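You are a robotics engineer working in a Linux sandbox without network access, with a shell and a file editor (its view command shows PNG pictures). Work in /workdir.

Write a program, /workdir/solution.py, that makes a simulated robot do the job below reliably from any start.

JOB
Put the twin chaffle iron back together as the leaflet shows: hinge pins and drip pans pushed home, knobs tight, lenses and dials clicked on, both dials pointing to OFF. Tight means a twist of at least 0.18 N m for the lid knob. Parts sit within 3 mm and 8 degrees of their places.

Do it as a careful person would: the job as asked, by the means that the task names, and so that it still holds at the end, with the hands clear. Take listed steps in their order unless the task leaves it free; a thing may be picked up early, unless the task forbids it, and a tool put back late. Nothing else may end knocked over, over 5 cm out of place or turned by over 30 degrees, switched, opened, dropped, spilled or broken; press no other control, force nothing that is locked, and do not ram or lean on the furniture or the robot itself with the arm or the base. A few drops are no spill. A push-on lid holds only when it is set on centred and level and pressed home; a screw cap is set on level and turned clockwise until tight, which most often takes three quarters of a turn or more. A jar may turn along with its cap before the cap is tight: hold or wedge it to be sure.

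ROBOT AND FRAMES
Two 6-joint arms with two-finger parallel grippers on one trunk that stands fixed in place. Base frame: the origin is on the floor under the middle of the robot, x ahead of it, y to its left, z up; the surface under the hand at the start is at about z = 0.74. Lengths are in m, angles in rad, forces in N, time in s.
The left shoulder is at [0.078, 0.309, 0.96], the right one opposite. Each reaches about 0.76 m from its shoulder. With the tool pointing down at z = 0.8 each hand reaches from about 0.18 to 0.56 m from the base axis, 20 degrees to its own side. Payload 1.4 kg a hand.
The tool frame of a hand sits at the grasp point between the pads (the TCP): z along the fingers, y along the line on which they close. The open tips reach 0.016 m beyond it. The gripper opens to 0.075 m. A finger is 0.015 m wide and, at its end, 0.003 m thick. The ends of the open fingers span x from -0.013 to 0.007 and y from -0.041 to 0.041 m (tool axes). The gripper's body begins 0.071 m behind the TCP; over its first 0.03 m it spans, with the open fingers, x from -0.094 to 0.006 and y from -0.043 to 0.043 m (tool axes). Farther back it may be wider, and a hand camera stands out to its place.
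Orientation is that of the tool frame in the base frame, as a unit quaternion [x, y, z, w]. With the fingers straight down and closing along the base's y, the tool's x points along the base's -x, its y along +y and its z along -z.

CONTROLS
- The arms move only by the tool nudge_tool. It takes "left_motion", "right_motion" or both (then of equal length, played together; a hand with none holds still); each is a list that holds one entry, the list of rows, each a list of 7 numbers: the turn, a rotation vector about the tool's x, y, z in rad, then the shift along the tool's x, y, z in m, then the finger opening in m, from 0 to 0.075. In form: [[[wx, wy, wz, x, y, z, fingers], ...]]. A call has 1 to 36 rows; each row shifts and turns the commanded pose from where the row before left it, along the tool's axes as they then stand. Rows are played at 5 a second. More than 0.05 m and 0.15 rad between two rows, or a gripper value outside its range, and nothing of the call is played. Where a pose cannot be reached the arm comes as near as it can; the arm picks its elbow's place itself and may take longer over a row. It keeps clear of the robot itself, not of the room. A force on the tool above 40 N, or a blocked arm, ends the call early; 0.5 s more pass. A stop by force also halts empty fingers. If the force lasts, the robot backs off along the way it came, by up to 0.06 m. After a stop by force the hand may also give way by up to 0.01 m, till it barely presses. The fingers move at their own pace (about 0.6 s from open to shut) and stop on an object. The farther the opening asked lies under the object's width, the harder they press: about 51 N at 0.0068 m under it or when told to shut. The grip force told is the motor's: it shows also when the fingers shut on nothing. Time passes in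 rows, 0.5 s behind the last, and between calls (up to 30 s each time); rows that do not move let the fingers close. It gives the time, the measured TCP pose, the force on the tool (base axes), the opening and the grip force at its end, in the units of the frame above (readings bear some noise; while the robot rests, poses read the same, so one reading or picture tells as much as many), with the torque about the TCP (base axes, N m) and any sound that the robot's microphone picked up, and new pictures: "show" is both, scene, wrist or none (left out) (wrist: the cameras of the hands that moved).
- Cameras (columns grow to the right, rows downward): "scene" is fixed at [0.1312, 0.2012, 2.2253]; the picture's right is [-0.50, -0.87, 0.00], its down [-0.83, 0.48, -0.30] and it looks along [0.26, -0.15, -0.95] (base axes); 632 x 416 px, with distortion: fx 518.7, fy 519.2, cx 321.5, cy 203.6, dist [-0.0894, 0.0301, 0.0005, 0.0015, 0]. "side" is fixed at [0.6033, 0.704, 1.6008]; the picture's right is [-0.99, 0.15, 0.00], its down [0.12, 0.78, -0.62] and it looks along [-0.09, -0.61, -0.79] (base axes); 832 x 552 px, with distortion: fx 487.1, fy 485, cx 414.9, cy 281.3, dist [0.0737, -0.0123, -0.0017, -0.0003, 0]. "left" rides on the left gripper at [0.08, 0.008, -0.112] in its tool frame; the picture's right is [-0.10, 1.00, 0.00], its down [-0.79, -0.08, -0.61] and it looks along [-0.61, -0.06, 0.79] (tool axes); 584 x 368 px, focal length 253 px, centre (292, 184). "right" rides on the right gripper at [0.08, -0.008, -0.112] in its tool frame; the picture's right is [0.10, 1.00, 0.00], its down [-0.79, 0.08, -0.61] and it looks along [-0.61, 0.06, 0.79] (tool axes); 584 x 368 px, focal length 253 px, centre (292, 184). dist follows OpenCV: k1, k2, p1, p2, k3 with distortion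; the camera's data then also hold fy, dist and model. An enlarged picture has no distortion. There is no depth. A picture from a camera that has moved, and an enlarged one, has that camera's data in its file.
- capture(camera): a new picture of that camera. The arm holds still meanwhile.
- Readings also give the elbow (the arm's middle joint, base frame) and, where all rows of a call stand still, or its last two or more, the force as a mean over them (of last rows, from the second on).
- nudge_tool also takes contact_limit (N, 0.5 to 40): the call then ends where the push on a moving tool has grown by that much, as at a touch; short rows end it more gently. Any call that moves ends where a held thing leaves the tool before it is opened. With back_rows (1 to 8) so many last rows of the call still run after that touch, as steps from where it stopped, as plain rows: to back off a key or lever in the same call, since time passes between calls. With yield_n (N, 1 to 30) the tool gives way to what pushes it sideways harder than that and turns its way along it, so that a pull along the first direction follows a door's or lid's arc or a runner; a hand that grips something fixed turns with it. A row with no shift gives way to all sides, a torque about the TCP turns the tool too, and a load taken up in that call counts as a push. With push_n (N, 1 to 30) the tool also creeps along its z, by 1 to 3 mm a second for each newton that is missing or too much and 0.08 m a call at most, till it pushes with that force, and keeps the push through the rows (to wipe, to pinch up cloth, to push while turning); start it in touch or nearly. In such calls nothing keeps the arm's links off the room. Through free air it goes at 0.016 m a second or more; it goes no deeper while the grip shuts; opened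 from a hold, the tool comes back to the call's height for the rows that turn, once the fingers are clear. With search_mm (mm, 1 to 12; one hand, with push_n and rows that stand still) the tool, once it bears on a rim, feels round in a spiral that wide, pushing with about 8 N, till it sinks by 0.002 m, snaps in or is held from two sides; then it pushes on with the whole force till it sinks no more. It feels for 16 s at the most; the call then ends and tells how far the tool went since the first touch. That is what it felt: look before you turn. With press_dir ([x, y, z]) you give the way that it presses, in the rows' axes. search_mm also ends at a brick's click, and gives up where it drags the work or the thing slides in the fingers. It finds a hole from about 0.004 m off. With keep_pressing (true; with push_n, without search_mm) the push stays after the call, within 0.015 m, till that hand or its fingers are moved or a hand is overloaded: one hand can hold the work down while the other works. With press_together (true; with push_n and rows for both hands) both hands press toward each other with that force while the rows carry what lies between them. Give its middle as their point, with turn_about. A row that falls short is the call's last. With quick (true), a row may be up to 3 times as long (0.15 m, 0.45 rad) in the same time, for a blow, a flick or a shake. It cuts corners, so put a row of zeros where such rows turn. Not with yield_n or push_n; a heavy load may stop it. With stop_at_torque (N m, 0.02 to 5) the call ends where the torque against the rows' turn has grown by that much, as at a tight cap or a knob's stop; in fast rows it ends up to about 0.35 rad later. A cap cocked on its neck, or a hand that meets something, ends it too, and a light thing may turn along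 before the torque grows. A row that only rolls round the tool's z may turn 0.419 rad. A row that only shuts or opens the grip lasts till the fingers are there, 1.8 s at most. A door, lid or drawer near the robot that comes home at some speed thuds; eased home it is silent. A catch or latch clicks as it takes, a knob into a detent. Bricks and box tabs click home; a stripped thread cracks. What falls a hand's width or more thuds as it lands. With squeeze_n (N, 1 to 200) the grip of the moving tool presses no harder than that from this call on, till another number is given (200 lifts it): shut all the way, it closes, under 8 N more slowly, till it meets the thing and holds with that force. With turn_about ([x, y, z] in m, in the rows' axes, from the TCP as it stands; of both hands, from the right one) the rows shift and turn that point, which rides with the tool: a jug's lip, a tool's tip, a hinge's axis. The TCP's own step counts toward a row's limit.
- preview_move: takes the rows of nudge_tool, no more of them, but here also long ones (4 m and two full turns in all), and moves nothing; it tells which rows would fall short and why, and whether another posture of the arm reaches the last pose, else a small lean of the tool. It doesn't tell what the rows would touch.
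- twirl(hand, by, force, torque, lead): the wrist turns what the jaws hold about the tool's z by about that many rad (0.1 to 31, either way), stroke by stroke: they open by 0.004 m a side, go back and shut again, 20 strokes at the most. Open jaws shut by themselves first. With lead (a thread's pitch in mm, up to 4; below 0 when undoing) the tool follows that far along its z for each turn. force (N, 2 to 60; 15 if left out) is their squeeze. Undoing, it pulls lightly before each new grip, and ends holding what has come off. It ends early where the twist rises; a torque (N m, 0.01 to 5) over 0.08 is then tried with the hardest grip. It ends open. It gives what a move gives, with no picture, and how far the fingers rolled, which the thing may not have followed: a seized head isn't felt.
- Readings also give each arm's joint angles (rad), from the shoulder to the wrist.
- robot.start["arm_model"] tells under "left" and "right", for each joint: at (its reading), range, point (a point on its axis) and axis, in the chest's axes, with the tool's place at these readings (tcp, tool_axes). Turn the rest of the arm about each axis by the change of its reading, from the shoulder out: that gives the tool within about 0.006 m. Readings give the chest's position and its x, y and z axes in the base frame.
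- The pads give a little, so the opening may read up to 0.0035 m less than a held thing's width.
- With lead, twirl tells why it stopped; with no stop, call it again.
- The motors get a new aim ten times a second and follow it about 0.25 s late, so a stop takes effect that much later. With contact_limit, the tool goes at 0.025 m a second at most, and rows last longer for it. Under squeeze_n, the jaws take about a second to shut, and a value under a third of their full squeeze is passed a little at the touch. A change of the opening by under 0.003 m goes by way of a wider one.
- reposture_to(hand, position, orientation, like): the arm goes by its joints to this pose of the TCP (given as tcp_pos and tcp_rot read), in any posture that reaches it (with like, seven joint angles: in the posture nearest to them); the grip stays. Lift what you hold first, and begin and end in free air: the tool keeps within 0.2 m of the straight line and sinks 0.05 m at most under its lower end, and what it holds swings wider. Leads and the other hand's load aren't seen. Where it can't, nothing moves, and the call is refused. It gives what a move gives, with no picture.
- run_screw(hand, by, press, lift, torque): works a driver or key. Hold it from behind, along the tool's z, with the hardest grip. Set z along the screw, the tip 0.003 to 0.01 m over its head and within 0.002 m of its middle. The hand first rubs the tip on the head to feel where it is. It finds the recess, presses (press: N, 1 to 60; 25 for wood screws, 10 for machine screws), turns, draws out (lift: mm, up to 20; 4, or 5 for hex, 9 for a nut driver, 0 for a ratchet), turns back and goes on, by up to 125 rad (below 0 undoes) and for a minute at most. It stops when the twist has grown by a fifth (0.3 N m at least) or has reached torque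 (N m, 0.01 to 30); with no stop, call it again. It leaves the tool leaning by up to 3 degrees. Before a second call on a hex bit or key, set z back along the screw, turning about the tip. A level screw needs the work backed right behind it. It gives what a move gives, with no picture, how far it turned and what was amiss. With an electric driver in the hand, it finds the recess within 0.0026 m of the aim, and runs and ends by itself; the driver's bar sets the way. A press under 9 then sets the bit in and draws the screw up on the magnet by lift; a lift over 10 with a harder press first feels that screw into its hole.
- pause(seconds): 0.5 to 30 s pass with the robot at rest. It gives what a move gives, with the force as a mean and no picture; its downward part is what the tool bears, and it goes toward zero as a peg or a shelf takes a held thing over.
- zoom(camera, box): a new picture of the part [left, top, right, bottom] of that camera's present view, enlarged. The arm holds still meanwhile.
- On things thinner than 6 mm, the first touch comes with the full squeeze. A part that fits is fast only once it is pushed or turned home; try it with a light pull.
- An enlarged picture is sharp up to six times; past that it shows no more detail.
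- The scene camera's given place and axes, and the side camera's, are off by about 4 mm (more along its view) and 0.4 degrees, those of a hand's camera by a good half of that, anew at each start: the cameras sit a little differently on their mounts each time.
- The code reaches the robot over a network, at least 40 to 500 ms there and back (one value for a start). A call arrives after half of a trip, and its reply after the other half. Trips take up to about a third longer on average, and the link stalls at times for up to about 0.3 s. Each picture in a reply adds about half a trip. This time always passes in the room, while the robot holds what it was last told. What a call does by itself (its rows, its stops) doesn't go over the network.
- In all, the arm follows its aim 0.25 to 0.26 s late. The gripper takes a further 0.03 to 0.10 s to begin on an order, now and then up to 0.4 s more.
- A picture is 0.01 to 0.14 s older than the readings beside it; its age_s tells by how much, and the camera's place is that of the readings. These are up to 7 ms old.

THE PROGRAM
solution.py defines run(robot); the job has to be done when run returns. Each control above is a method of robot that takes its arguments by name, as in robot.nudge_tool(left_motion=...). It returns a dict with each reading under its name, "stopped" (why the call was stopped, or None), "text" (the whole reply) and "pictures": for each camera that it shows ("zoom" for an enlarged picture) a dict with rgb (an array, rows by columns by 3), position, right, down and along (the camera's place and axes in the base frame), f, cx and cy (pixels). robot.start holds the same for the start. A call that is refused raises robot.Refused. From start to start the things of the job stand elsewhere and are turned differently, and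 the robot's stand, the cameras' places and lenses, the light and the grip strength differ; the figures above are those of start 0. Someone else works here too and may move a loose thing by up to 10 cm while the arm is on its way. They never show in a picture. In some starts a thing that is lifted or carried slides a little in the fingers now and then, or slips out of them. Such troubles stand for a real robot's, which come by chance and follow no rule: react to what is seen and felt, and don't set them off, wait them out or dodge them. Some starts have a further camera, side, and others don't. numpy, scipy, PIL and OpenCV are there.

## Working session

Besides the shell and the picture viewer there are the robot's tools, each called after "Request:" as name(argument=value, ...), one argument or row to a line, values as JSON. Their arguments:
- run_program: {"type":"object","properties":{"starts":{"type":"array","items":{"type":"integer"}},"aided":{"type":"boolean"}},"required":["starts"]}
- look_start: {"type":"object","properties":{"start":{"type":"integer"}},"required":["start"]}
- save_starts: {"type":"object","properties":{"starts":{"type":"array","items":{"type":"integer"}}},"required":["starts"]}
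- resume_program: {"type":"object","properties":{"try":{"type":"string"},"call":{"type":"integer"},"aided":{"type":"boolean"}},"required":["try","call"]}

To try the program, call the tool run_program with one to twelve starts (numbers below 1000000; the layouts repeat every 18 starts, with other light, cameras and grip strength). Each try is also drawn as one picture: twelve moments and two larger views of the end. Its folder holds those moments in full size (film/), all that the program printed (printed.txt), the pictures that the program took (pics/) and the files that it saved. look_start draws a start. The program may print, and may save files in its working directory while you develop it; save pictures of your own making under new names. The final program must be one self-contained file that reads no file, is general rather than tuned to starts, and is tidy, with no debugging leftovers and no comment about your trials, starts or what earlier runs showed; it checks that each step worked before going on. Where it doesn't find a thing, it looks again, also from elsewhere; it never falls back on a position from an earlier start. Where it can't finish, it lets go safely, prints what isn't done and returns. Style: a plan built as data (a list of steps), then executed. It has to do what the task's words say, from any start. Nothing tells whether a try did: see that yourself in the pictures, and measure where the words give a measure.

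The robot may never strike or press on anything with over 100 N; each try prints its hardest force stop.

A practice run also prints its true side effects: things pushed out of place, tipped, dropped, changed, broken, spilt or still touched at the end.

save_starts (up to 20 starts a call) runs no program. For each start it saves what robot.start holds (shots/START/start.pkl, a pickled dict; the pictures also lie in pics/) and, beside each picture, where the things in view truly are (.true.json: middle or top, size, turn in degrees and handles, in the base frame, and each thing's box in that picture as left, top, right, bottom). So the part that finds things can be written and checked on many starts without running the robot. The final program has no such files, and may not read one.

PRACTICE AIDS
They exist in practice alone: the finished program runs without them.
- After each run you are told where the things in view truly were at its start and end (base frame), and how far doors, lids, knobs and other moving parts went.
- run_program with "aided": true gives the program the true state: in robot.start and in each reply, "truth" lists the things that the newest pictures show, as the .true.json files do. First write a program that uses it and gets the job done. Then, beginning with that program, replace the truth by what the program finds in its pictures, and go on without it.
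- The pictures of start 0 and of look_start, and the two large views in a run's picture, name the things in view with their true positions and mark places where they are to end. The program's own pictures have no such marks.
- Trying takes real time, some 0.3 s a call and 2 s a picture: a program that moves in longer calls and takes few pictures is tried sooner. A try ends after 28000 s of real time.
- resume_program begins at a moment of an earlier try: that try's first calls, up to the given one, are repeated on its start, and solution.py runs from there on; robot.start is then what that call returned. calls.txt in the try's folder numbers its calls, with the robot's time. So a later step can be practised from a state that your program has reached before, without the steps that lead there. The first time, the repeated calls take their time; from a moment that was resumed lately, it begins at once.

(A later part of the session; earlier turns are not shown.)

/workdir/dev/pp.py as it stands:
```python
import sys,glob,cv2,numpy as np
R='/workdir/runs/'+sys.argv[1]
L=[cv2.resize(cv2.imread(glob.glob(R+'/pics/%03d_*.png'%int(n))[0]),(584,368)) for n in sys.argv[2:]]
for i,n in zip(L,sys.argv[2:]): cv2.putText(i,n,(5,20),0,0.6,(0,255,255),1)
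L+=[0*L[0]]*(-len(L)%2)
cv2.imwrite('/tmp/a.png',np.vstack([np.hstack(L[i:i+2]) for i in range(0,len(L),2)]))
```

```bash
cd /workdir; cat src/f_parts.py src/i_hand.py
```

```text
# ---------------------------------------------------------------- the iron, its parts and the hand

WELL, HINGE, POSTS = (74, 14), (90, 72), (28, 120, -82)


def base_shape():
    shape = Shape(4)
    shape.block((-148, 148), (-106, 106), (0, 34))
    shape.paint("black", np.vstack([mesh([0], (-50, 80), [34]), mesh(np.linspace(-140, 140, 9), (-98, 98), [34]),
                                    mesh((-140, 140), (-60, -30, 60), [34])]))
    shape.paint("white", np.vstack([around(9, 42, 4, side * WELL[0], WELL[1]) for side in (1, -1)]))
    shape.paint("table", np.vstack([mesh(np.linspace(-140, 140, 6), (-118, 118), [17]), mesh((-160, 160), (-90, -30, 30, 90), [17])]))
    for side in (1, -1):
        x, y = side * WELL[0], WELL[1]
        shape.barrel((-144, side * 104.2, 31.8), (144, side * 104.2, 31.8), 2)
        shape.barrel((side * 146.2, -102, 31.8), (side * 146.2, 102, 31.8), 2)
        shape.tube(x, y, 53, 60, 34, 50)
        shape.tube(x, y, 0, 19, 34, 42)
        for radius, z in ((60, 50), (55.4, 50), (53, 47.3), (19, 34), (19, 41), (17.5, 42)):
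            shape.circle((x, y, z), radius)
        for hand in (1, -1):
            shape.frame(shape.block((x + 11 * hand, x + 19 * hand), (78, 102), (34, 82)))
            shape.frame(shape.solid([[(x + hand * u, end, z) for u, z in ((9, 34), (9, 47.5), (11.5, 50), (13, 50), (13, 34))]
                                     for end in (-66, -50)]))
            shape.stroke((x + 30 * hand, -106, 10), (x + 30 * hand, -106, 28))
            for face in (11, 19):
                shape.circle((x + face * hand, *HINGE), 3.4, axis=0)
        shape.stroke((x - 30, -106, 28), (x + 30, -106, 28))
        for post in POSTS[:2]:
            shape.tube(side * post, POSTS[2], 0, 3, 34, 43)
            shape.barrel((side * post, POSTS[2], 34), (side * post, POSTS[2], 41), 3)
    return shape


def ring_shape():
    shape = Shape(2)
    shape.tube(0, 0, 20, 29, 0, 7)
    shape.tube(0, 0, 23, 26, 0, 8.5)
    for radius, z in ((29, 0), (29, 7.1), (20.2, 7.1), (20.2, 0)):
        shape.circle((0, 0, z), radius)
    shape.paint("copper", around(24.5, 9, 16))
    shape.paint("table", np.vstack([around(35, 4, 10), around(10, 4, 6)]))
    return shape


def lower_shape():
    shape = Shape(2.5)
    shape.tube(0, 0, 0, 52, 0, 9)
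    shape.tube(0, 0, 48.5, 52, 0, 12)
    for radius, z in ((52, 12), (48.5, 12), (52, 0)):
        shape.circle((0, 0, z), radius)
    shape.frame(shape.block((-8, 8), (-88, -62), (1, 17)))
    shape.frame(shape.block((-6, 6), (-62, -51), (3, 12)))
    shape.paint("black", np.vstack([around(3, 9, 4), around(47, 11, 12), mesh((-4, 4), (-84, -79, -74, -67), [13])]))
    shape.paint("table", np.vstack([around(59, 6, 10), mesh((-16, 16), (-80, -68), [8])]))
    return shape


def upper_shape():
    shape = Shape(2.5)
    for inner, outer, low, high in ((0, 52, 0, 8), (41, 45, 8, 20), (0, 11, 8, 20), (0, 3, 20, 48)):
        shape.tube(0, 0, inner, outer, low, high)
    for radius, z, weight in ((52, 0, 1), (52, 8, 1), (41, 20, 1), (45, 20, 1), (41, 8, 0.5), (45, 8, 0.5), (11, 20, 1),
                              (11, 8, 1), (3, 20, 1), (2.2, 48, 1)):
        shape.circle((0, 0, z), radius, weight)
    shape.barrel((0, 0, 8), (0, 0, 20), 11)
    shape.barrel((0, 0, 21), (0, 0, 46), 3)
    shape.frame(shape.block((-10, 10), (51, 72), (2, 6)))
    shape.paint("black", np.vstack([around(25, 8, 4), around(47, 8, 12), mesh((-6, 0, 6), (61, 68), [6])]))
    shape.paint("table", np.vstack([around(59, 6, 10), mesh((-16, 16), [66], [4]), mesh((-4, 4), (78, 83), [4])]))
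    return shape


def lid_shape(colour):
    shape = Shape(2.5)
    for outer, high in ((59, 14), (56, 18), (52, 21), (17, 30.5)):
        shape.tube(0, 0, 0, outer, 0, high)
    shape.rounded((0, 0, 12.7), 52, 7)
    for radius, z in ((59, 0), (17, 20), (16.2, 30.5), (3.8, 30.5)):
        shape.circle((0, 0, z), radius)
    for radius in (27.4, 29.6, 35.4, 37.6, 43.4, 45.6):
        shape.circle((0, 0, 20.7), radius, 0.4)
    shape.barrel((0, 0, 20), (0, 0, 29.5), 17)
    shape.frame(shape.block((-10, 10), (57, 86), (0, 18)))
    shape.paint(colour, np.vstack([around(52, 20, 12), around(23, 20, 4)]))
    shape.paint("black", mesh((-6, 0, 6), (70, 76, 82), [15]))
    shape.paint("table", np.vstack([around(67, 8, 10), mesh((-19, 19), [78], [9])]))
    return shape


def pin_shape():
    shape = Shape(1.5)
    hexagon = around(8 / math.cos(30 * DEG), 0, 6)
    shape.frame(shape.solid([np.c_[np.full(6, x), hexagon[:, 1], 8 + hexagon[:, 0]] for x in (-31, -13)]))
    shape.solid([np.c_[np.full(6, x), 0.3 * hexagon[:, 1], 8 + 0.3 * hexagon[:, 0]] for x in (-13, 29)])
    shape.barrel((-12, 0, 8), (24, 0, 8), 3)
    shape.barrel((25, 0, 8), (31, 0, 8), 3, 1)
    shape.stroke((31, -1, 8), (31, 1, 8), 2)
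    shape.paint("steel", np.vstack([mesh((-22, -27, -17), (0, -4, 4), [13]), mesh(np.linspace(-7, 24, 9), [0], [9])]))
    shape.paint("table", np.vstack([mesh((-3, 10, 23), (-9, 9), [8]), mesh([-22], (-16, 16), [8]), mesh((-39, 37), (-2, 2), [8])]))
    return shape


def pan_shape():
    shape = Shape(2.5)
    shape.frame(shape.block((-33, 33), (-22, -18), (0, 20)))
    shape.frame(shape.block((-9, 9), (-42, -22), (1, 17)))
    shape.block((-28, 28), (-18, 42), (0, 2))
    for wall in (((-28, -26.5), (-18, 42)), ((26.5, 28), (-18, 42)), ((-28, 28), (40.5, 42)), ((-28, 28), (-18, -16.5))):
        shape.block(*wall, (0, 15.5))
    for z in (1, 15.5):
        shape.stroke((-24, 42, z), (24, 42, z))
        for x in (-28, 28):
            shape.stroke((x, -14, z), (x, 38, z))
    shape.paint("steel", mesh((0, -21, 21), (12, -6, 35), [8]))
    shape.paint("black", np.vstack([mesh((-4, 4), (-38, -32, -26), [12]), mesh((-29, -17, 17, 29), [-20], [12])]))
    shape.paint("table", np.vstack([mesh((-35, 35), (0, 18, 36), [8]), mesh((-18, 0, 18), [49], [8]), mesh((-20, 20), [-35], [8])]))
    return shape


def can_shape(radius, height, colour):
    shape = Shape(1.2)
    shape.tube(0, 0, 0, radius, 0, height)
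    shape.circle((0, 0, 0), radius)
    shape.circle((0, 0, height), radius - 0.3)
    shape.barrel((0, 0, 0), (0, 0, height), radius)
    shape.paint(colour, np.vstack([around(0.2 * radius, height, 2), around(0.7 * radius, height, 10)]))
    shape.paint("table", around(radius + 6, height / 2, 10))
    return shape


def leaflet_shape(width):
    shape = Shape(10)
    shape.solid([[(x, y, z) for x, z in ((-2, 0), (157, 253), (175, 253), (175, 0))] for y in (-width / 2 - 3, width / 2 + 3)])
    return shape


FINGER = ((16, -7, 6, 3.0), (-11, -29.8, 6, 7.6), (-48, -63, 6.5, 22.7), (-71, -84, 6.5, 24.0))


def hand_shape(opening):
    """The fingers (given as cuts across them: z, least and most x, thickness) and the gripper's body."""
    shape = Shape(1.5)
    shape.block((-94, 10), (-62, 62), (-101, -62))
    for side in (1, -1):
        cuts = np.array([[(x, side * (opening / MM / 2 + y), z) for x, y in ((least, 0), (least, 3), (most, thick), (most, 0))]
                         for z, least, most, thick in FINGER])
        shape.solid(cuts[:2])
        shape.solid(cuts[1:])
        for run in (((5.8, 3.1, 15), (6, 7.6, -11), (6.45, 22.65, -48)), ((6, 0.6, 16), (6, 2.2, 16)),
                    ((5, 0, 16), (-7, -0.1, 16), (-37.4, 1.2, -20), (-66.7, 3.6, -52))):
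            run = (np.array(run) + (0, opening / MM / 2, 0)) * (1, side, 1)
            for start, end in zip(run, run[1:]):
                shape.stroke(start, end)
    return shape


LINE_OF_SIGHT = np.array([(80, 0, -112, 30), (56, 0, -78, 18), (36, 0, -50, 8)]) * MM


def hand_balls(opening):
    """Centres and radii of balls that fill the hand, its camera and the wrist, with more margin farther back."""
    balls = [(x, y, -86, 19) for x in (-80, -56, -32, -8) for y in (-32, 0, 32)]
    balls += [(-44, 0, z, 40) for z in (-125, -165, -205)] + [(80, 0, -112, 24), (20, 0, -110, 14), (45, 0, -110, 14)]
    z, least, most, thick = np.array(FINGER)[::-1].T
    for at in (14.4, 10.5, 6, 0.5, -6, -14, -24, -37, -54):
        radius = np.interp(at, z, thick) / 2
        xs = np.linspace(np.interp(at, z, least) + radius, np.interp(at, z, most) - radius, 5 if at > -20 else 4)
        balls += [(x, side * (opening / MM / 2 + radius), at, radius + 0.03 * (14.4 - at)) for x in xs for side in (1, -1)]
    return np.array(balls) * MM


@dataclass
class Grips:
    """Tool poses in a part's frame, with the width that each grips (0 for the shut fingertips) and a cost for being less sure."""
    poses: np.ndarray
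    widths: np.ndarray
    costs: np.ndarray

    @property
    def openings(self):
        return self.widths + 2 * PLAY * (self.widths > 0)


def grips(*families, rolls=(0,), least_tilt=-35):
    """Each family: the point (mm) that the fingertips reach down to, width (mm), headings, lean, cost."""
    rows = []
    for point, width, headings, lean, cost in families:
        heading, tilt, roll = mesh(headings, np.arange(least_tilt, 66, 5), rolls).T
        poses = turn(0, lean * DEG) @ hand_turn(heading * DEG, tilt * DEG) @ turn(2, roll * DEG)
        tips = np.outer(np.clip(tilt / 6.5 - 1, -4, 5) * np.cos(roll * DEG), (1, 0, 0)) + (0, 0, 16)
        poses[:, :3, 3] = (point - np.einsum("nij,nj->ni", poses[:, :3, :3], tips)) * MM
        rows.append(Grips(poses, np.full(len(poses), width * MM), cost + ((tilt - 15) / 40) ** 2 + np.abs(roll) / 90))
    return joined(*rows)


def joined(*rows):
    return Grips(*(np.concatenate([getattr(row, name) for row in rows]) for name in ("poses", "widths", "costs")))


def fingertips(points, cost=0, least_tilt=-35):
    return grips(*((point, 0, ANY, 0, cost) for point in points), rolls=(0, 45, -45, 90, -90), least_tilt=least_tilt)


def pinches(points, axis, widths, cost=0):
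    """Grips at arm's length on a piece that is thin along an axis; they may be askew, for it gives way as the fingers close."""
    family = grips(*((point, width, ANY, 0, cost) for point in points for width in widths), rolls=range(-90, 91, 15), least_tilt=30)
    facing = np.abs(family.poses[:, axis, 1])
    keep = facing > 0.45
    return Grips(family.poses[keep] @ shift(0, 0, 4 * MM), family.widths[keep], (family.costs + 8 * (1 - facing))[keep])


def holds(*sites):
    """Grips from all sides. Each site: the point (mm) that is gripped, the width there, headings and a lean."""
    rows = []
    for point, width, headings, lean in sites:
        heading, tilt, depth = mesh(headings, np.arange(-180, 180, 5), (2, 5)).T
        poses = shift(np.array(point) * MM) @ turn(0, lean * DEG) @ hand_turn(heading * DEG, tilt * DEG)
        poses[:, :3, 3] += poses[:, :3, 2] * (depth[:, None] - 16) * MM
        rows.append(Grips(poses, np.full(len(poses), width * MM), 10 / depth))
    return joined(*rows)


@dataclass(eq=False)
class Kind:
    """A sort of part. The repeat is the turn after which it looks the same; 0 if it is round.

    It is carried by its grips, slid along the table by its drags and turned over by its holds. The heel is the
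    point (mm) at which it is pushed home, and the bore the radius (mm) of a hole in its underside.
    """
    name: str
    shape: Shape
    repeat: float = 0.0
    grips: Grips = None
    drags: Grips = None
    holds: Grips = None
    heel: tuple = None
    bore: float = 0.0

    @property
    def flip(self):
        """The turn that puts it upside down in the same place."""
        return shift(0, 0, self.shape.hull[:, 2].max()) @ turn(1, math.pi)


def can_kind(name, colour, radius, height, depth, bore, repeat=0.0):
    middle = (0, 0, height / 2)
    return Kind(name, can_shape(radius, height, colour), repeat, grips(((0, 0, depth), 2 * radius, ANY, 0, 0)),
                holds=holds((middle, 2 * radius, ANY, 0), (middle, height, ACROSS, 90)), bore=bore)


PLAY = 6 * MM
ANY, ALONG, ACROSS = np.arange(0, 360, 10), (90, 270), (0, 180)
BASE = Kind("base", base_shape(), 2 * math.pi, drags=grips(((0, WELL[1], 38), 42, ALONG, 0, 0)))
RING = Kind("heating ring", ring_shape(), 0, grips(((0, 0, 3.0), 58, ANY, 0, 0)), fingertips([(0, 0, 2.5)]),
            holds(((0, 0, 4), 58, ANY, 0)))
LOWER = Kind("lower plate", lower_shape(), 2 * math.pi,
             grips(((0, -77, 9.8), 16, ALONG, 0, 0), ((0, -75, 5), 16, ALONG, 0, 0), ((0, -75, 13.8), 26, ACROSS, 0, 4)),
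             holds=holds(((0, -76, 9), 16, ALONG, 0)))
UPPER = Kind("upper plate", upper_shape(), 2 * math.pi, grips(((0, 0, 11), 22, ANY, 0, 0)),
             holds=holds(((0, 0, 15), 22, ANY, 0), ((0, 64, 4), 20, ALONG, 0)))
TEAL, YELLOW = (Kind(colour + " lid", lid_shape(colour), 2 * math.pi, grips(((0, 0, 23.5), 34, ANY, 0, 0)),
                     holds=holds(((0, 0, 27), 34, ANY, 0), ((0, 75, 9), 20, ALONG, 0)))
                for colour in ("teal", "yellow"))
PIN = Kind("hinge pin", pin_shape(), 2 * math.pi,
           grips(((-23, 0, 3.5), 18, ACROSS, 0, 0.5), ((-22, 0, 12.6), 18, ALONG, 0, 2),
                 *(((-23, side, 6.3), 16, ACROSS, 30 * side, 0) for side in (1, -1))),
           joined(pinches(mesh((2, 18), [0], [6]), 1, (8, 16, 30)), pinches(mesh((2, 18), [0], [9]), 1, (2, 12), 5),
                  fingertips(mesh((0, 16), (-20, 20), [3]), 8, 30), fingertips(mesh((0, 16), (-13, 13), [7]), 12, 30)),
           holds(*(((-22, 0, 8), 16 if lean % 60 else 18, ACROSS, lean) for lean in range(0, 180, 30))), heel=(-31, 0, 8))
PAN = Kind("drip pan", pan_shape(), 2 * math.pi,
           grips(((0, -33, 5), 18, ALONG, 0, 0), ((0, -29.2, 6), 25.5, ACROSS, 0, 1), ((0, 0, 4), 56, ALONG, 0, 1)),
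           joined(pinches(mesh((-27, 27), (2, 26), [11]), 0, (6, 18)), pinches(mesh([0], [41], [11]), 1, (6, 18)),
                  pinches([(0, -34, 9)], 0, (20, 30)), fingertips([(0, 12, 5)], 3, 30),
                  fingertips([(0, 0, 10), (0, 25, 10), (11, 12, 10), (-11, 12, 10)], 8, 30)),
           holds(((0, -33, 9), 18, ALONG, 0), ((0, 12, 8), 56, ALONG, 0)), heel=(0, -42, 9))
KNOB = can_kind("lid knob", "black", 15, 20, 6, 4.4)
DIAL = can_kind("heat dial", "white", 15, 17.5, 5, 3.6, 2 * math.pi)
LENS = can_kind("lamp lens", "amber", 8, 13.6, 4, 3.6)
CANS, DISCS, TWO_SIDED = (KNOB, DIAL, LENS), (LOWER, UPPER, TEAL, YELLOW), (RING, PIN)


# ---------------------------------------------------------------- an arm with its camera, among the things

TIPS = np.array([0.0, 0.0, 0.016])


def raised(pose, height):
    return shift(0, 0, height) @ pose


def backed(tools, distance):
    """Tool poses drawn back upward in the plane of their fingers."""
    out = tools.copy()
    out[..., :3, 3] += distance * unit(UP - tools[..., :3, 1] * tools[..., 2:3, 1])
    return out


class Hand(Arm):
    """Travels clear of the things, looks at them, and keeps track of the part that it holds."""
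    MOUNTS = {1: (-0.4966, -0.5477, 1.6011), -1: (-0.5332, -0.4838, 1.4148)}
    FINGERS_BOX = [146, 110, 438, 294]

    def __init__(self, robot, name, world):
        super().__init__(robot, name)
        self.world, self.load, self.held, self.table_colour = world, None, None, np.zeros(3, np.float32)
        self.mount = twisted(shift(0.0796, 0.0078 * self.side, -0.1118), np.r_[0, 0, 0, self.MOUNTS[self.side]])
        self.rest = shift(shoulder(self.side)) @ turn(2, 1.3 * self.side) @ shift(0.22, 0, 0.04) @ POINTING_DOWN

    def read(self, reply):
        super().read(reply)
        if getattr(self, "load", None):
            self.load.pose = self.pose @ self.held

    @property
    def solid(self):
        return hand_shape(min(self.width, WIDE)), self.pose

    def balls(self, opening):
        balls = hand_balls(opening)
        if self.load:
            corners = apply(self.held, self.load.kind.shape.hull) - self.sag * self.pose[2, :3]
            balls = np.vstack([balls, np.c_[corners, np.full(len(corners), 3 * MM)]])
        return balls

    def wrist_gaps(self, tools, solids):
        """For each tool pose, how far the motor that stands out from the wrist is from the table and these solids."""
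        _, points, axes = chain(self.side, self.calibration.true_joints(tools))
        return self.world.clearances(points[:, 4] + 0.065 * self.side * axes[:, 4], solids, 0.08) - 0.045

    def travel(self, goal, opening=None, margin=0.012):
        """Goes to a pose, up at first and down at last, and no higher than it takes to clear all things."""
        balls = self.balls(max(self.width, opening or 0))
        start, end = self.calibration.true_joints(np.array([self.pose, goal]))
        count = 2 + math.ceil(np.abs(end - start) @ (0.5, 0.4, 0.3, 0.15, 0.12, 0.08) / 0.034)
        foot, seat = self.calibration.ends()
        path = np.array([foot @ chain(self.side, start + (end - start) * share)[0] @ seat
                         for share in 0.5 - 0.5 * np.cos(np.linspace(0, math.pi, count))])
        lifts, solids = np.zeros(count), self.world.solids(self.load)
        for _ in range(30):
            poses = path.copy()
            poses[:, 2, 3] += lifts
            close = np.minimum(self.world.gaps(poses, balls, solids), self.wrist_gaps(poses, solids)) < margin
            close |= body_gap(poses) < 0.028
            if not close.any():
                break
            lifts += 0.008 * close
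            lifts = np.minimum(np.maximum.accumulate(lifts), np.maximum.accumulate(lifts[::-1])[::-1])
        else:
            raise Setback("there is no free way")
        path[:, 2, 3] += np.max([np.pad(lifts, 2, "edge")[i:i + count] for i in range(5)], axis=0)
        self.follow([*self.steps(self.pose, path[0]), *path, *self.steps(path[-1], goal)], opening=opening)

    @staticmethod
    def steps(start, end, length=0.018):
        """Poses along a line that slow down toward its end."""
        twist = twist_between(start, end)
        count = 2 + int(1.6 * max(np.linalg.norm(twist[:3]), 0.15 * np.linalg.norm(twist[3:])) / length)
        return [twisted(start, twist * math.sin(0.5 * math.pi * i / (count + 0.5)) / math.sin(0.5 * math.pi * count / (count + 0.5)))
                for i in range(1, count + 1)]

    def glide(self, goal, length=0.012, **options):
        self.follow(self.steps(self.pose, goal, length), **options)

    def settle(self, goal, within):
        """Glides to a pose and corrects until the fingertips read as being there."""
        for _ in range(3):
            self.glide(goal, 0.006)
            if np.linalg.norm(apply(goal, TIPS) - apply(self.pose, TIPS)) < within:
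                break

    def grip(self, opening, **options):
        if not self.in_step:
            self.fall_in_step(self.joints + self.lag.state[:6])
        self.play([self.aim], opening, **options)

    @property
    def sag(self):
        """How much lower than it was gripped the load may hang: an upper plate can slide down to its stud."""
        return 0.03 * (self.load.kind is UPPER and 2 * MM < self.width < 8 * MM)

    @property
    def empty(self):
        """Whether the fingers have lost their load."""
        return self.width < 8 * MM and not self.sag

    @property
    def parked(self):
        return apart(self.pose, self.rest) < 0.05

    def park(self):
        if not self.parked:
            self.travel(self.rest, margin=0.025)
        if self.jolted:
            self.fall_in_step(self.aim)

    def doubt(self, point):
        """The covariance of the hand's pose, as a twist about this point."""
        pose, slope = self.calibration.tool(self.joints)
        return carried(slope @ self.calibration.cover @ slope.T, pose[:3, 3], point)

    def look(self):
        """Takes a picture; the table's speckles in it correct the arm's calibration."""
        view = View(self.robot.capture(camera=self.name)["pictures"][self.name], self.pose @ self.mount)
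        eye = view.pose[:3, 3]
        bare = ~view.covered([self.solid, *self.world.solids()], 5)
        fit = self.world.map.locate(view, 4 * self.doubt(eye) + spread(1, 0.3), bare)
        if fit:
            seen = fit.pose @ inverse(self.mount)
            cover = carried(fit.cover + spread(0.3, 0.08), eye, seen[:3, 3])
            self.calibration.update(self.joints, seen, np.linalg.inv(cover))
            bare &= self.world.table_mask(view)
            self.table_colour = np.median(Colours.features(view.rgb[None, bare > 0][:, ::5])[0], 0)
            self.read(self.reply)
        view.pose, view.hiding = self.pose @ self.mount, [self.solid]
        note("located", view, bool(fit))
        return view

    def close_views(self, points):
        """A wide picture and an enlarged one of these points."""
        view = self.look()
        box = zoom_box(view, np.clip(view.project(points)[0], 0, view.size), 4)
        return [view, View(self.robot.zoom(camera=self.name, box=box)["pictures"]["zoom"], view.pose, view.hiding)]

    def lookouts(self):
        """Poses spread over the hand's half of the table."""
        for reach, swing, heading, tilt in ((0.33, 0, 0, 0), (0.42, -0.4, 0.4, 15), (0.45, 0.2, -0.7, 30), (0.36, -0.3, -1.3, 0),
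                                            (0.48, -0.1, -0.1, 25)):
            place = shoulder(self.side) + reach * np.array([math.cos(swing), self.side * math.sin(swing), 0])
            yield shift(*place[:2], TABLE + 0.15) @ hand_turn(heading * self.side, tilt * DEG)

    def get_bearings(self):
        """Measures the camera's mount on the fingers, then the arm's errors from a few poses over the table."""
        for i, pose in enumerate(self.lookouts()):
            self.travel(pose, WIDE, 0.029)
            if i == 0:
                view = View(self.robot.zoom(camera=self.name, box=self.FINGERS_BOX)["pictures"]["zoom"], self.mount)
                fit = fit_pose([view], hand_shape(WIDE), np.eye(4), spread((1.5, 1.5, 4), 0.25, self.mount))
                self.mount = inverse(fit.pose) @ self.mount if fit.seen > 0.3 else self.mount
            self.look()

    def see(self, thing, views, shift_mm, turn_deg):
        """Fits a thing that does not move with the hand; the result holds in the hand's present reckoning."""
        cover = spread(shift_mm, turn_deg) + self.doubt(thing.pose[:3, 3])
        return self.world.fit(thing, views, thing.pose, cover)

    def see_load(self, views, shift_mm, turn_deg):
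        """Fits the held part, which may have shifted along and turned about the tool's axes by so much."""
        cover = carried(spread(shift_mm, turn_deg, self.pose), apply(self.pose, (0, 0, 0.01)), self.load.pose[:3, 3])
        return self.world.fit(self.load, views, self.load.pose, cover)

    def hold(self, thing, pose):
        self.load, self.held, thing.pose = thing, inverse(self.pose) @ pose, pose
        self.burden = self.held[:3, 3]

    def unload(self):
        self.load = None
        self.lag.weigh(0, 0)
```

```bash
cd /workdir; python3 dev/pp.py 047_start309 593 597 601 602 616 617 634 651
```

```text
(no output)
```

View /tmp/a.png

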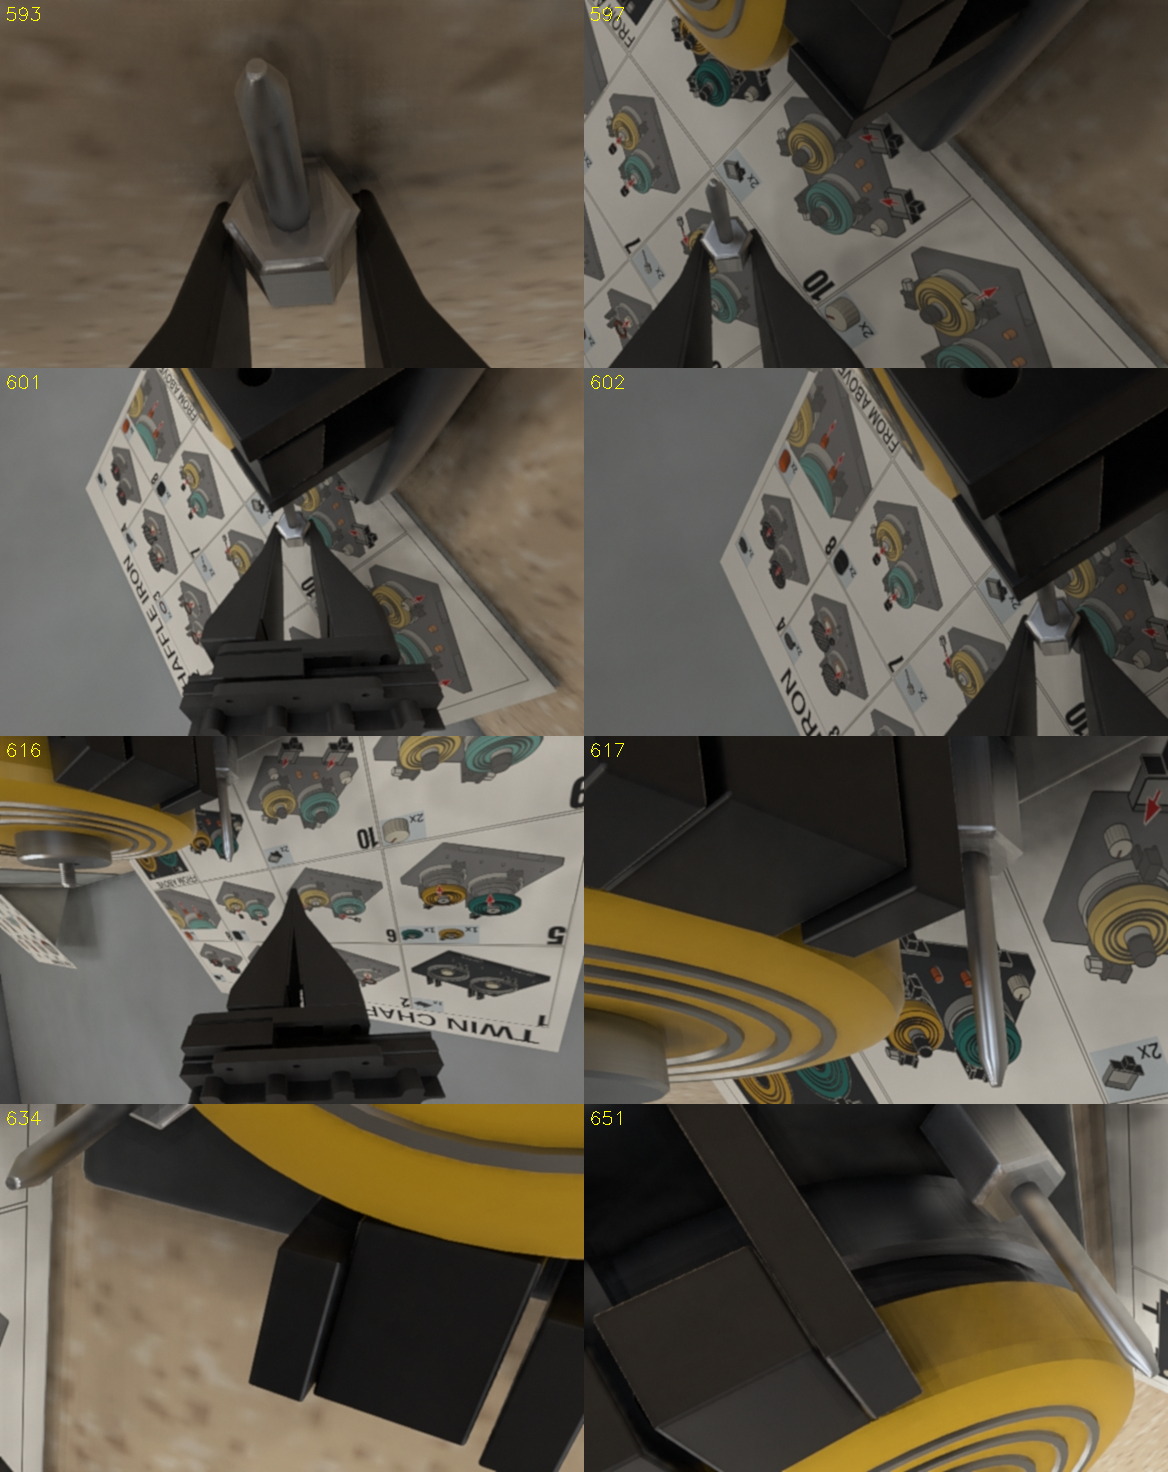

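```bash
cd /workdir; cat src/c_fit.py src/h_world.py
```

```text
# ---------------------------------------------------------------- pictures and edge fitting

class View:
    """A picture without distortion, the pose of its camera (axes: right, down, along), and the robot's solids before it."""

    def __init__(self, picture, pose=None, hiding=()):
        self.hiding = hiding
        self.rgb = np.ascontiguousarray(picture["rgb"], np.uint8)
        self.focal = float(picture["f"])
        self.centre = np.array([picture["cx"], picture["cy"]], float) - 0.5
        self.size = np.array(self.rgb.shape[1::-1])
        self.pose = given_pose(picture) if pose is None else pose

    def project(self, points):
        local = apply(inverse(self.pose), points)
        depth = np.maximum(local[..., 2], 1e-3)
        return local[..., :2] / depth[..., None] * self.focal + self.centre, depth

    def motion(self, points):
        """Pixels per metre for small moves of the points."""
        pixels, depth = self.project(points)
        axes = self.pose[:3, :3].T
        slope = (pixels - self.centre) / self.focal
        return (axes[:2] - slope[..., None] * axes[2]) * (self.focal / depth)[..., None, None]

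    def rays(self, pixels):
        slope = (np.asarray(pixels, float) - self.centre) / self.focal
        return np.concatenate([slope, np.ones(slope.shape[:-1] + (1,))], -1) @ self.pose[:3, :3].T

    def on_plane(self, pixels, height):
        rays = self.rays(pixels)
        return self.pose[:3, 3] + rays * (height - self.pose[2, 3]) / np.minimum(rays[..., 2:], -1e-6)

    def inside(self, pixels, border=0):
        return np.all((pixels >= border) & (pixels <= self.size - 1 - border), -1)

    def covered(self, solids, margin=0):
        """A mask of the pixels that these shapes, each with its pose, cover."""
        mask = np.zeros(self.size[::-1], np.uint8)
        for shape, pose in solids:
            for corners in shape.corners:
                pixels, depth = self.project(apply(pose, corners))
                if depth.max() > 0.01:
                    hull = cv2.convexHull(np.clip(pixels, -2e4, 2e4).astype(np.int32))
                    cv2.fillConvexPoly(mask, hull, 255)
        return cv2.dilate(mask, np.ones((2 * margin + 1,) * 2, np.uint8))


def given_pose(picture):
    axes = np.column_stack([picture[k] for k in ("right", "down", "along")]).astype(float)
    left, _, right = np.linalg.svd(axes)
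    pose = shift(np.asarray(picture["position"], float))
    pose[:3, :3] = left @ right
    return pose


def tone(rgb):
    """Channels in which a step between two dark surfaces counts about as much as between bright ones."""
    root = np.sqrt(rgb.astype(np.float32) + 4)
    return cv2.transform(root, np.array([[0.33, 0.34, 0.33], [0.5, 0, -0.5], [-0.35, 0.7, -0.35]], np.float32))


@dataclass
class Fit:
    """A fitted pose, its covariance, the share of the expected edges that was seen, and their number."""
    pose: np.ndarray
    cover: np.ndarray
    seen: float
    count: int


class EdgeSet:
    """The edges of a shape that one view should show at a pose."""
    HALF_STEP = 0.35

    def __init__(self, view, shape, pose, others):
        eye = view.pose[:3, 3]
        points, tangents, self.weight = shape.edges(apply(inverse(pose), eye))
        self.local = points
        points, tangents = apply(pose, points), tangents @ pose[:3, :3].T
        pixels, depth = view.project(points)
        keep, line = view.inside(pixels, 3) & (depth > 0.02), unit(pose[:3, 3] - eye)
        for solid, place in [(shape, pose), *view.hiding, *others]:
            toward = place[:3, 3] - eye
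            if toward @ toward - (toward @ line) ** 2 < (solid.span + shape.span) ** 2:
                back = inverse(place)
                keep[keep] = ~solid.hides(apply(back, points[keep]), apply(back, eye))
        motion = view.motion(points)
        along = np.einsum("nij,nj->ni", motion, tangents)
        length = np.linalg.norm(along, axis=1) * depth / view.focal
        keep &= length > 0.2
        along = unit(along[keep])
        self.view, self.local, self.pixels, self.depth = view, self.local[keep], pixels[keep], depth[keep]
        self.weight = self.weight[keep] * np.minimum(length[keep], 1)
        self.along, self.normal = along, along[:, ::-1] * (1, -1)
        self.slope = motion[keep] @ lever(points[keep] - pose[:3, 3])

    def scorer(self, blur, reach):
        """A function that rates twists by how well the edges then lie on steps in the picture."""
        low = np.maximum(self.pixels.min(0) - reach - 4 * blur, 0).astype(int)
        high = np.minimum(self.pixels.max(0) + reach + 4 * blur + 1, self.view.size).astype(int)
        scale = min(1.0, 1.2 / blur)
        crop = tone(self.view.rgb[low[1]:high[1], low[0]:high[0]])
        size = np.maximum(np.round((high - low) * scale).astype(int), 2)
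        crop = cv2.GaussianBlur(cv2.resize(crop, tuple(size), interpolation=cv2.INTER_AREA), (0, 0), 0.9)
        du, dv = cv2.Sobel(crop, -1, 1, 0, scale=0.3), cv2.Sobel(crop, -1, 0, 1, scale=0.3)
        tensor = np.dstack([(du * du).sum(2), 2 * (du * dv).sum(2), (dv * dv).sum(2)])
        pick = slice(None, None, max(1, len(self.pixels) // 160))
        scale = size / (high - low)
        start = ((self.pixels[pick] - low + 0.5) * scale - 0.5).astype(np.float32)
        slope = (self.slope[pick] * scale[:, None]).astype(np.float32)
        nx, ny = self.normal[pick].T
        form = np.stack([nx * nx - ny * ny, 2 * nx * ny, ny * ny - nx * nx], -1).astype(np.float32)
        weight = self.weight[pick] * len(self.pixels) / len(start)

        def rate(twists):
            at = start + (twists.astype(np.float32) @ slope.reshape(-1, 6).T).reshape(len(twists), -1, 2)
            power = np.einsum("snk,nk->sn", cv2.remap(tensor, at, None, cv2.INTER_LINEAR), form)
            step = np.sqrt(np.maximum(power, 0))
            return (step / (step + 2 * self.HALF_STEP)) @ weight
        return rate

    def steps(self, reach):
        """Offsets (pixels along the normals) and strengths of the steps near each edge point."""
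        stride = max(0.75, self.view.focal / self.depth.mean() * 0.1 * MM)
        offsets = np.arange(-math.ceil(reach / stride) - 3, math.ceil(reach / stride) + 4) * stride
        line_up = self.pixels[:, None] + offsets[:, None] * self.normal[:, None]
        profile = 0
        for aside in (-2, -1, 0, 1, 2):
            at = (line_up + aside * stride * self.along[:, None]).astype(np.float32)
            sample = cv2.remap(self.view.rgb, at, None, cv2.INTER_LINEAR, borderMode=cv2.BORDER_REPLICATE)
            profile = profile + 0.2 * sample.astype(np.float32)
        toned = tone(profile)
        step = np.linalg.norm(toned[:, 3:-1] + toned[:, 4:] - toned[:, 1:-3] - toned[:, :-4], axis=2) / 2
        sharp = np.linalg.norm(2 * (profile[:, 3:-1] - profile[:, 1:-3]) + profile[:, 4:] - profile[:, :-4], axis=2)
        before, here, after = sharp[:, :-2], sharp[:, 1:-1], sharp[:, 2:]
        peak = (here > before) & (here >= after)
        fine = 0.5 * (before - after) / np.minimum(before - 2 * here + after, -1e-6)
        step = step[:, 1:-1]
        return offsets[3:-3] + np.where(peak, fine, 0) * stride, peak * step ** 2 / (step ** 2 + self.HALF_STEP ** 2)


def search_pose(sets, cover):
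    """The twist within the prior that lays the edges best on the pictures, found by sampling."""
    random = np.random.default_rng(0)
    values, vectors = np.linalg.eigh(cover)
    root = vectors * np.sqrt(np.maximum(values, 0))
    total = sum(s.weight.sum() for s in sets)
    reaches = [np.sqrt((np.einsum("nij,jk->nik", s.slope, root) ** 2).sum((1, 2))).mean() for s in sets]
    best, width = np.zeros((1, 6)), 1.2
    for share in (0.25, 0.12, 0.06):
        raters = [s.scorer(max(1.0, r * share), 3 * r) for s, r in zip(sets, reaches)]
        for _ in range(2):
            draws = np.vstack([best, best[random.integers(len(best), size=300)] + width * random.normal(size=(300, 6))])
            score = sum(rate(draws @ root.T) for rate in raters) / total - 0.002 * (draws ** 2).sum(1)
            best, width = draws[np.argsort(-score)[:12]], width * 0.55
    return root @ best[0]


def fit_pose(views, shape, prior, cover, others=()):
    """Fits a shape's pose to its edges in the views, from a prior pose with this twist covariance.

    The shape's size is a little unsure, the more so the less of it shows, so a part of what looks like a move
    along the view is not believed.
    """
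    def edge_sets():
        sets = [EdgeSet(view, shape, pose, others) for view in views]
        return [s for s in sets if len(s.pixels) >= 4]

    pose = prior
    sets = edge_sets()
    showing = np.vstack([s.local for s in sets] or [shape.hull])
    extent = np.clip(2.0 * showing.std(0).max(), 0.4 * shape.radius, shape.radius)
    sizing = np.r_[apply(prior, showing.mean(0)) - views[0].pose[:3, 3], 0, 0, 0] * 0.2 * MM * shape.radius / extent ** 2
    believed, cover = cover, cover + np.outer(sizing, sizing)
    known = np.linalg.inv(cover)
    if sets:
        pose = twisted(pose, search_pose(sets, cover))
        sets = edge_sets()
    info, seen, count = known, 0.0, 0
    for gates in ((0.9, 0.7, 0.5), (0.45, 0.3, 0.25, 0.25)):
        if not sets:
            break
        offset, twist, found = twist_between(prior, pose), np.zeros(6), []
        for s in sets:
            per_mm = np.maximum(s.view.focal / s.depth * MM, 2.4)[:, None]
            found.append((np.einsum("ni,nij->nj", s.normal, s.slope), per_mm, *s.steps(2.5 * gates[0] * per_mm.mean())))
        for gate in gates:
            info, pull, hit = known.copy(), -known @ offset, 0.0
            for s, (slope, per_mm, offsets, strength) in zip(sets, found):
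                trust = strength * np.exp(-0.5 * ((offsets - (slope @ twist)[:, None]) / (gate * per_mm)) ** 2)
                rows, choice = np.arange(len(trust)), trust.argmax(1)
                weight = s.weight * trust[rows, choice]
                hit += weight.sum()
                weight = weight / (0.3 * per_mm[:, 0]) ** 2
                info += slope.T @ (slope * weight[:, None])
                pull += slope.T @ (weight * offsets[rows, choice])
            twist = np.linalg.solve(info, pull)
        pose = twisted(pose, twist)
        seen, count = hit / sum(s.weight.sum() for s in sets), sum(len(s.pixels) for s in sets)
        if gates[-1] > 0.25:
            sets = edge_sets()
    return Fit(twisted(prior, believed @ known @ twist_between(prior, pose)), np.linalg.inv(info), seen, count)



# ---------------------------------------------------------------- what lies where

@dataclass(eq=False)
class Thing:
    """The base or a part. Once it has a step, it is on the base and moves with it; it is fast when the step's finish is made."""
    kind: Kind
    pose: np.ndarray
    step: object = None
    fast: bool = False
    checked: bool = False
    faults: int = 0
    unseen: int = 0

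    @property
    def solid(self):
        return self.kind.shape, self.pose

    @property
    def askew(self):
        """Whether it lies in any other way than upright on the table."""
        return not np.allclose(self.pose, level(self.pose))

    @property
    def surround(self):
        return apply(self.pose, 1.3 * self.kind.shape.hull)


def level(pose, height=TABLE):
    return flat_pose(pose[0, 3], pose[1, 3], height, yaw_of(pose))


def zoom_box(view, pixels, most):
    """The least box of the picture's own shape that holds the pixels, enlarging by so much at most."""
    half = view.size / 2 * np.clip((np.ptp(pixels, axis=0) / view.size).max(), 1 / most, 1)
    middle = np.clip((pixels.min(0) + pixels.max(0)) / 2, half, view.size - half)
    return [int(round(v)) for v in (*(middle - half), *(middle + half))]


class World:
    """The table and the things on it, as the scene camera and the hands have seen them."""
    SOUGHT = (TEAL, YELLOW, LOWER, UPPER, RING, PAN, KNOB, DIAL, LENS, PIN)

    def __init__(self, robot):
        self.robot, self.things, self.fixed, self.tumbled = robot, [], [], set()
        self.base = self.eye = self.map = self.top = self.wide = self.table_colour = None
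        self.random = np.random.default_rng(0)

    def solids(self, *but):
        return self.fixed + [thing.solid for thing in self.things if thing not in but]

    def loose(self, kind=None):
        return [thing for thing in self.things if thing.step is None and thing is not self.base and kind in (None, thing.kind)]

    def within(self, zone):
        """The loose things that are in this solid or next to it."""
        shape, pose = zone
        return [thing for thing in self.loose() if shape.distance(apply(inverse(pose) @ thing.pose, thing.kind.shape.hull)).min() < 0.014]

    def part(self, step):
        return next((thing for thing in self.things if thing.step is step), None)

    def riders(self, thing):
        """The pin and the knob that hold a lid."""
        return [other for other in self.things if other.step and thing.step and other.step.on is thing.step]

    def drift(self, step):
        """The shift, in the base's frame, of a knob's seat with the lid that it goes on."""
        if step.kind is not KNOB:
            return np.eye(4)
        return shift(*(inverse(self.base.pose) @ self.part(step.on).pose - step.on.seat)[:2, 3], 0)

    def move(self, thing, pose):
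        """Moves a thing together with all that it carries."""
        change, thing.pose = pose @ inverse(thing.pose), pose
        for other in self.things:
            if other.step and thing is self.base:
                other.pose = change @ other.pose
        for rider in self.riders(thing):
            if rider.kind is KNOB:
                rider.pose = pose @ inverse(thing.step.seat) @ rider.step.seat

    @staticmethod
    def clearances(points, solids, far):
        """How far each point is from the table and these solids, up to a bound."""
        gaps = np.minimum(points[:, 2] - TABLE, far)
        for shape, pose in solids:
            corners = apply(pose, shape.hull)
            near = np.flatnonzero(np.maximum(corners.min(0) - points, points - corners.max(0)).max(1) < gaps)
            gaps[near] = np.minimum(gaps[near], shape.distance(apply(inverse(pose), points[near])))
        return gaps

    def gaps(self, poses, balls, solids, far=0.03):
        """For each pose, the least gap between the balls that ride with it and the table or these solids."""
        radii = np.tile(balls[:, 3], len(poses))
        gaps = self.clearances(apply(poses, balls[:, :3]).reshape(-1, 3), solids, far + radii) - radii
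        return gaps.reshape(len(poses), len(balls)).min(1, initial=far)

    def falls(self, thing, near, scatter, count=1000):
        """Poses in which a part may have come to rest; each lies as low as it can at some place near a given pose."""
        shape, cell, cells = thing.kind.shape, 3 * MM, (144, 144, 40)
        middle = shape.bulk.mean(0)
        corner = np.r_[apply(near, middle)[:2] - cell * cells[0] / 2, TABLE]
        grid = corner + cell * mesh(*map(np.arange, cells))
        heights = (grid[:, 2] * (self.clearances(grid, self.solids(thing), cell) < cell / 2)).reshape(cells).max(2)
        places = apply(near, middle)[:2] + np.clip(scatter * self.random.standard_t(2, (count, 2)), -0.11, 0.11)
        yaws, rolls = yaw_of(near) + 0.3 * self.random.standard_t(2, count), np.zeros(count)
        if thing.kind not in TWO_SIDED:
            yaws[::3], rolls[::3] = self.random.uniform(0, 2 * math.pi, len(yaws[::3])), math.pi
        if thing.kind in CANS:
            yaws, rolls = self.random.uniform(0, 2 * math.pi, count), self.random.choice((0, math.pi / 2), count)
        turns = turn(2, yaws) @ turn(0, rolls)
        if thing.kind is PIN:
            turns[::5] = turns[::5] @ turn(1, -math.pi / 2)
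        lowest = flat_pose(*places.T, 2 * TABLE, 0)
        for about_x, about_y in mesh(*[np.array([0, 9, -9, 20, -20, 38, -38]) * DEG] * 2):
            poses = turn(0, about_x) @ turn(1, about_y) @ turns
            poses[:, :2, 3] = places
            points = apply(poses, np.vstack([shape.bulk, shape.hull]) - middle)
            x, y = np.moveaxis(np.round((points - corner) / cell).astype(int)[..., :2], -1, 0)
            poses[:, 2, 3] = (heights[x, y] - points[..., 2]).max(1)
            lowest = np.where(poses[:, 2:3, 3:] < lowest[:, 2:3, 3:], poses, lowest)
        return lowest @ shift(-middle)

    def rests(self, thing, pose):
        """Near 1 if a part at this pose touches the table or other things without being inside them, else less."""
        gaps = self.clearances(apply(pose, np.vstack([thing.kind.shape.bulk, thing.kind.shape.hull])), self.solids(thing), 0.02)
        return math.exp(-5 * np.mean(gaps < -2.5 * MM) - max(gaps.min() - 3 * MM, 0) / 0.02)

    def right_side(self, thing, views, pose):
        """A part's pose, or that pose turned over if the views bear this out better; None if they cannot tell."""
        kind, poses = thing.kind, (pose, pose @ thing.kind.flip)
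        if kind in TWO_SIDED:
            return pose
        if not kind.bore:
            fits = [self.fit(thing, views, pose, spread(3, 4)) for pose in poses]
            note("tell", kind.name, *[fit.seen for fit in fits])
            return fits[int(fits[1].seen > fits[0].seen + 0.12)].pose
        for one, other in (poses, poses[::-1]):
            if unit(one[:3, 3] - views[-1].pose[:3, 3]) @ one[:3, 2] > 0.3:
                note("tell", kind.name, darkness(views[-1], one, kind.bore))
                return one if darkness(views[-1], one, kind.bore) > 0.07 + 0.18 * abs(one[2, 2]) else other
        return None

    def overview(self):
        """Enlarged scene pictures that cover the arms' reach at about 1 mm a pixel."""
        self.wide = wide = View(self.robot.capture(camera="scene")["pictures"]["scene"], self.eye)
        places = mesh(np.arange(0.13, 0.9, 0.02), np.arange(-0.74, 0.75, 0.02), [TABLE])
        pixels, depth = wide.project(places[np.hypot(places[:, 0], np.abs(places[:, 1]) - 0.3) < 0.9])
        pixels, times = pixels[wide.inside(pixels)], np.clip(np.median(depth) / wide.focal / MM, 1, 6)
        size, boxes = 0.92 * wide.size / times, []
        rows = np.linspace(pixels[:, 1].min(), pixels[:, 1].max(), math.ceil(np.ptp(pixels[:, 1]) / size[1]) + 1)
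        for top, bottom in zip(rows, rows[1:]):
            strip = pixels[(pixels[:, 1] >= top) & (pixels[:, 1] <= bottom), 0]
            columns = np.linspace(strip.min(), strip.max(), math.ceil(np.ptp(strip) / size[0]) + 1)
            boxes += [zoom_box(wide, np.array([[left, top], [right, bottom]]), times) for left, right in zip(columns, columns[1:])]
        return [View(self.robot.zoom(camera="scene", box=box)["pictures"]["zoom"], wide.pose) for box in boxes]

    def colours_on_table(self, view):
        """The colours of a view from above, with all ruled out but the table top; notes its outline and the leaflet."""
        middle = view.project(mesh(np.linspace(0.3, 0.7, 60), np.linspace(-0.45, 0.45, 120), [TABLE]))[0].astype(int)
        self.table_colour = np.median(Colours.features(view.rgb[None, middle[:, 1], middle[:, 0]])[0], 0)
        colours = Colours(view, self.table_colour)
        self.top = colours.table_top()
        colours.rule_out(255 - self.table_mask(view))
        paper = colours.largest("white")
        if len(paper) and np.ptp(paper[:, 1]) > 0.2:
            left, right = (paper[np.argmax(paper @ (-1, 0.5 * side))] for side in (1, -1))
            self.fixed = [(leaflet_shape(np.linalg.norm(left - right) / MM),
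                           flat_pose(*(left + right) / 2, TABLE, math.atan2(right[0] - left[0], left[1] - right[1])))]
        colours.rule_out(view.covered(self.fixed, 4))
        return colours

    def overhang(self, points):
        """How far each point lies beyond the table's edge; negative over the table."""
        faces = ConvexHull(self.top).equations
        return (points[:, :2] @ faces[:, :2].T + faces[:, 2]).max(1)

    def table_mask(self, view):
        places = view.on_plane(mesh(*(np.arange(2, n, 4) for n in view.size)), TABLE)
        inside = (self.overhang(places) < -6 * MM).reshape((view.size + 1) // 4).T
        return cv2.resize(inside.astype(np.uint8) * 255, tuple(view.size), interpolation=cv2.INTER_NEAREST)

    def find(self, kind, colours, others):
        """The pose of the likeliest thing of this kind that stands on the table in a view, or None."""
        view = colours.view
        for _ in range(3):
            pose, score = colours.best_place(kind, TABLE)
            if score < 0.45:
                break
            cover = spread((3, 3, 0.1), (0.05, 0.05, 0.3 / max(kind.shape.radius, 0.05)))
            priors = (pose, pose @ turn(2, math.pi)) if kind is BASE else colours.likely_turns(kind, pose) if kind in DISCS else [pose]
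            fit = max((fit_pose([view], kind.shape, prior, cover, others) for prior in priors), key=lambda fit: fit.seen)
            pose = pointing([view], fit.pose) if kind is DIAL else fit.pose
            colours.rule_out(view.covered([(kind.shape, fit.pose)], 3))
            if pose is not None and fit.seen * score > 0.2:
                return level(pose)
        return None

    def chart(self):
        """The first look: takes the scene camera's height from the base's size, finds the parts and maps the table."""
        views = self.overview()
        view = TableMap(views).view
        rough = self.find(BASE, self.colours_on_table(view), [])
        if rough is None:
            raise Setback("the base is not in view")
        seen = fit_pose(views, BASE.shape, rough, spread((4, 4, 8), (0.01, 0.01, 0.5))).pose
        self.eye = shift(0, 0, TABLE - seen[2, 3]) @ views[0].pose
        for view in views:
            view.pose = self.eye
        self.map = TableMap(views)
        self.survey(self.map.view)
        view = self.map.view
        self.map.learn((self.table_mask(view) & ~view.covered(self.solids(), 3)).T > 0)

    def survey(self, view=None):
        """Finds the base and the standing parts anew, known ones first; one that does not show is taken to be where it was."""
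        view = view or TableMap(self.overview()).view
        colours = self.colours_on_table(view)
        pose = self.find(BASE, colours, [])
        if pose is None:
            raise Setback("the base is not in view")
        self.base = self.base or Thing(BASE, pose)
        unseen = [thing for thing in self.loose() if not thing.askew]
        self.things = [self.base, *(thing for thing in self.things[1:] if thing not in unseen)]
        self.move(self.base, pose)
        colours.rule_out(view.covered(self.solids(), 3))
        known = [thing.kind for thing in unseen]
        wanted = [(rank >= known.count(kind), kind) for kind in self.SOUGHT for rank in range(self.missing(kind))]
        for _, kind in sorted(wanted, key=lambda want: want[0]):
            pose = self.find(kind, colours, self.solids())
            if pose is not None:
                alike = sorted((thing for thing in unseen if thing.kind is kind), key=lambda thing: apart(thing.pose, pose))
                self.things.append(Thing(kind, pose))
                unseen = [thing for thing in unseen if thing not in alike[:1]]
        self.things += unseen

    def missing(self, kind):
        return sum(step.kind is kind for step in PLAN) - sum(thing.kind is kind for thing in self.things)

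    def close_views(self, points):
        """Enlarged scene pictures of the base and of these points."""
        boxes = [zoom_box(self.wide, self.wide.project(shown)[0], 6) for shown in (self.base.surround, points)]
        return [View(self.robot.zoom(camera="scene", box=box)["pictures"]["zoom"], self.eye) for box in boxes]

    def see(self, thing, views, shift_mm, turn_deg):
        return self.fit(thing, views, thing.pose, spread(shift_mm, turn_deg))

    def fit(self, thing, views, prior, cover):
        fit = fit_pose(views, thing.kind.shape, prior, cover, self.solids(thing))
        turned = pointing(views, fit.pose) if thing.kind is DIAL else None
        fit.pose = fit.pose if turned is None else turned
        return fit
```

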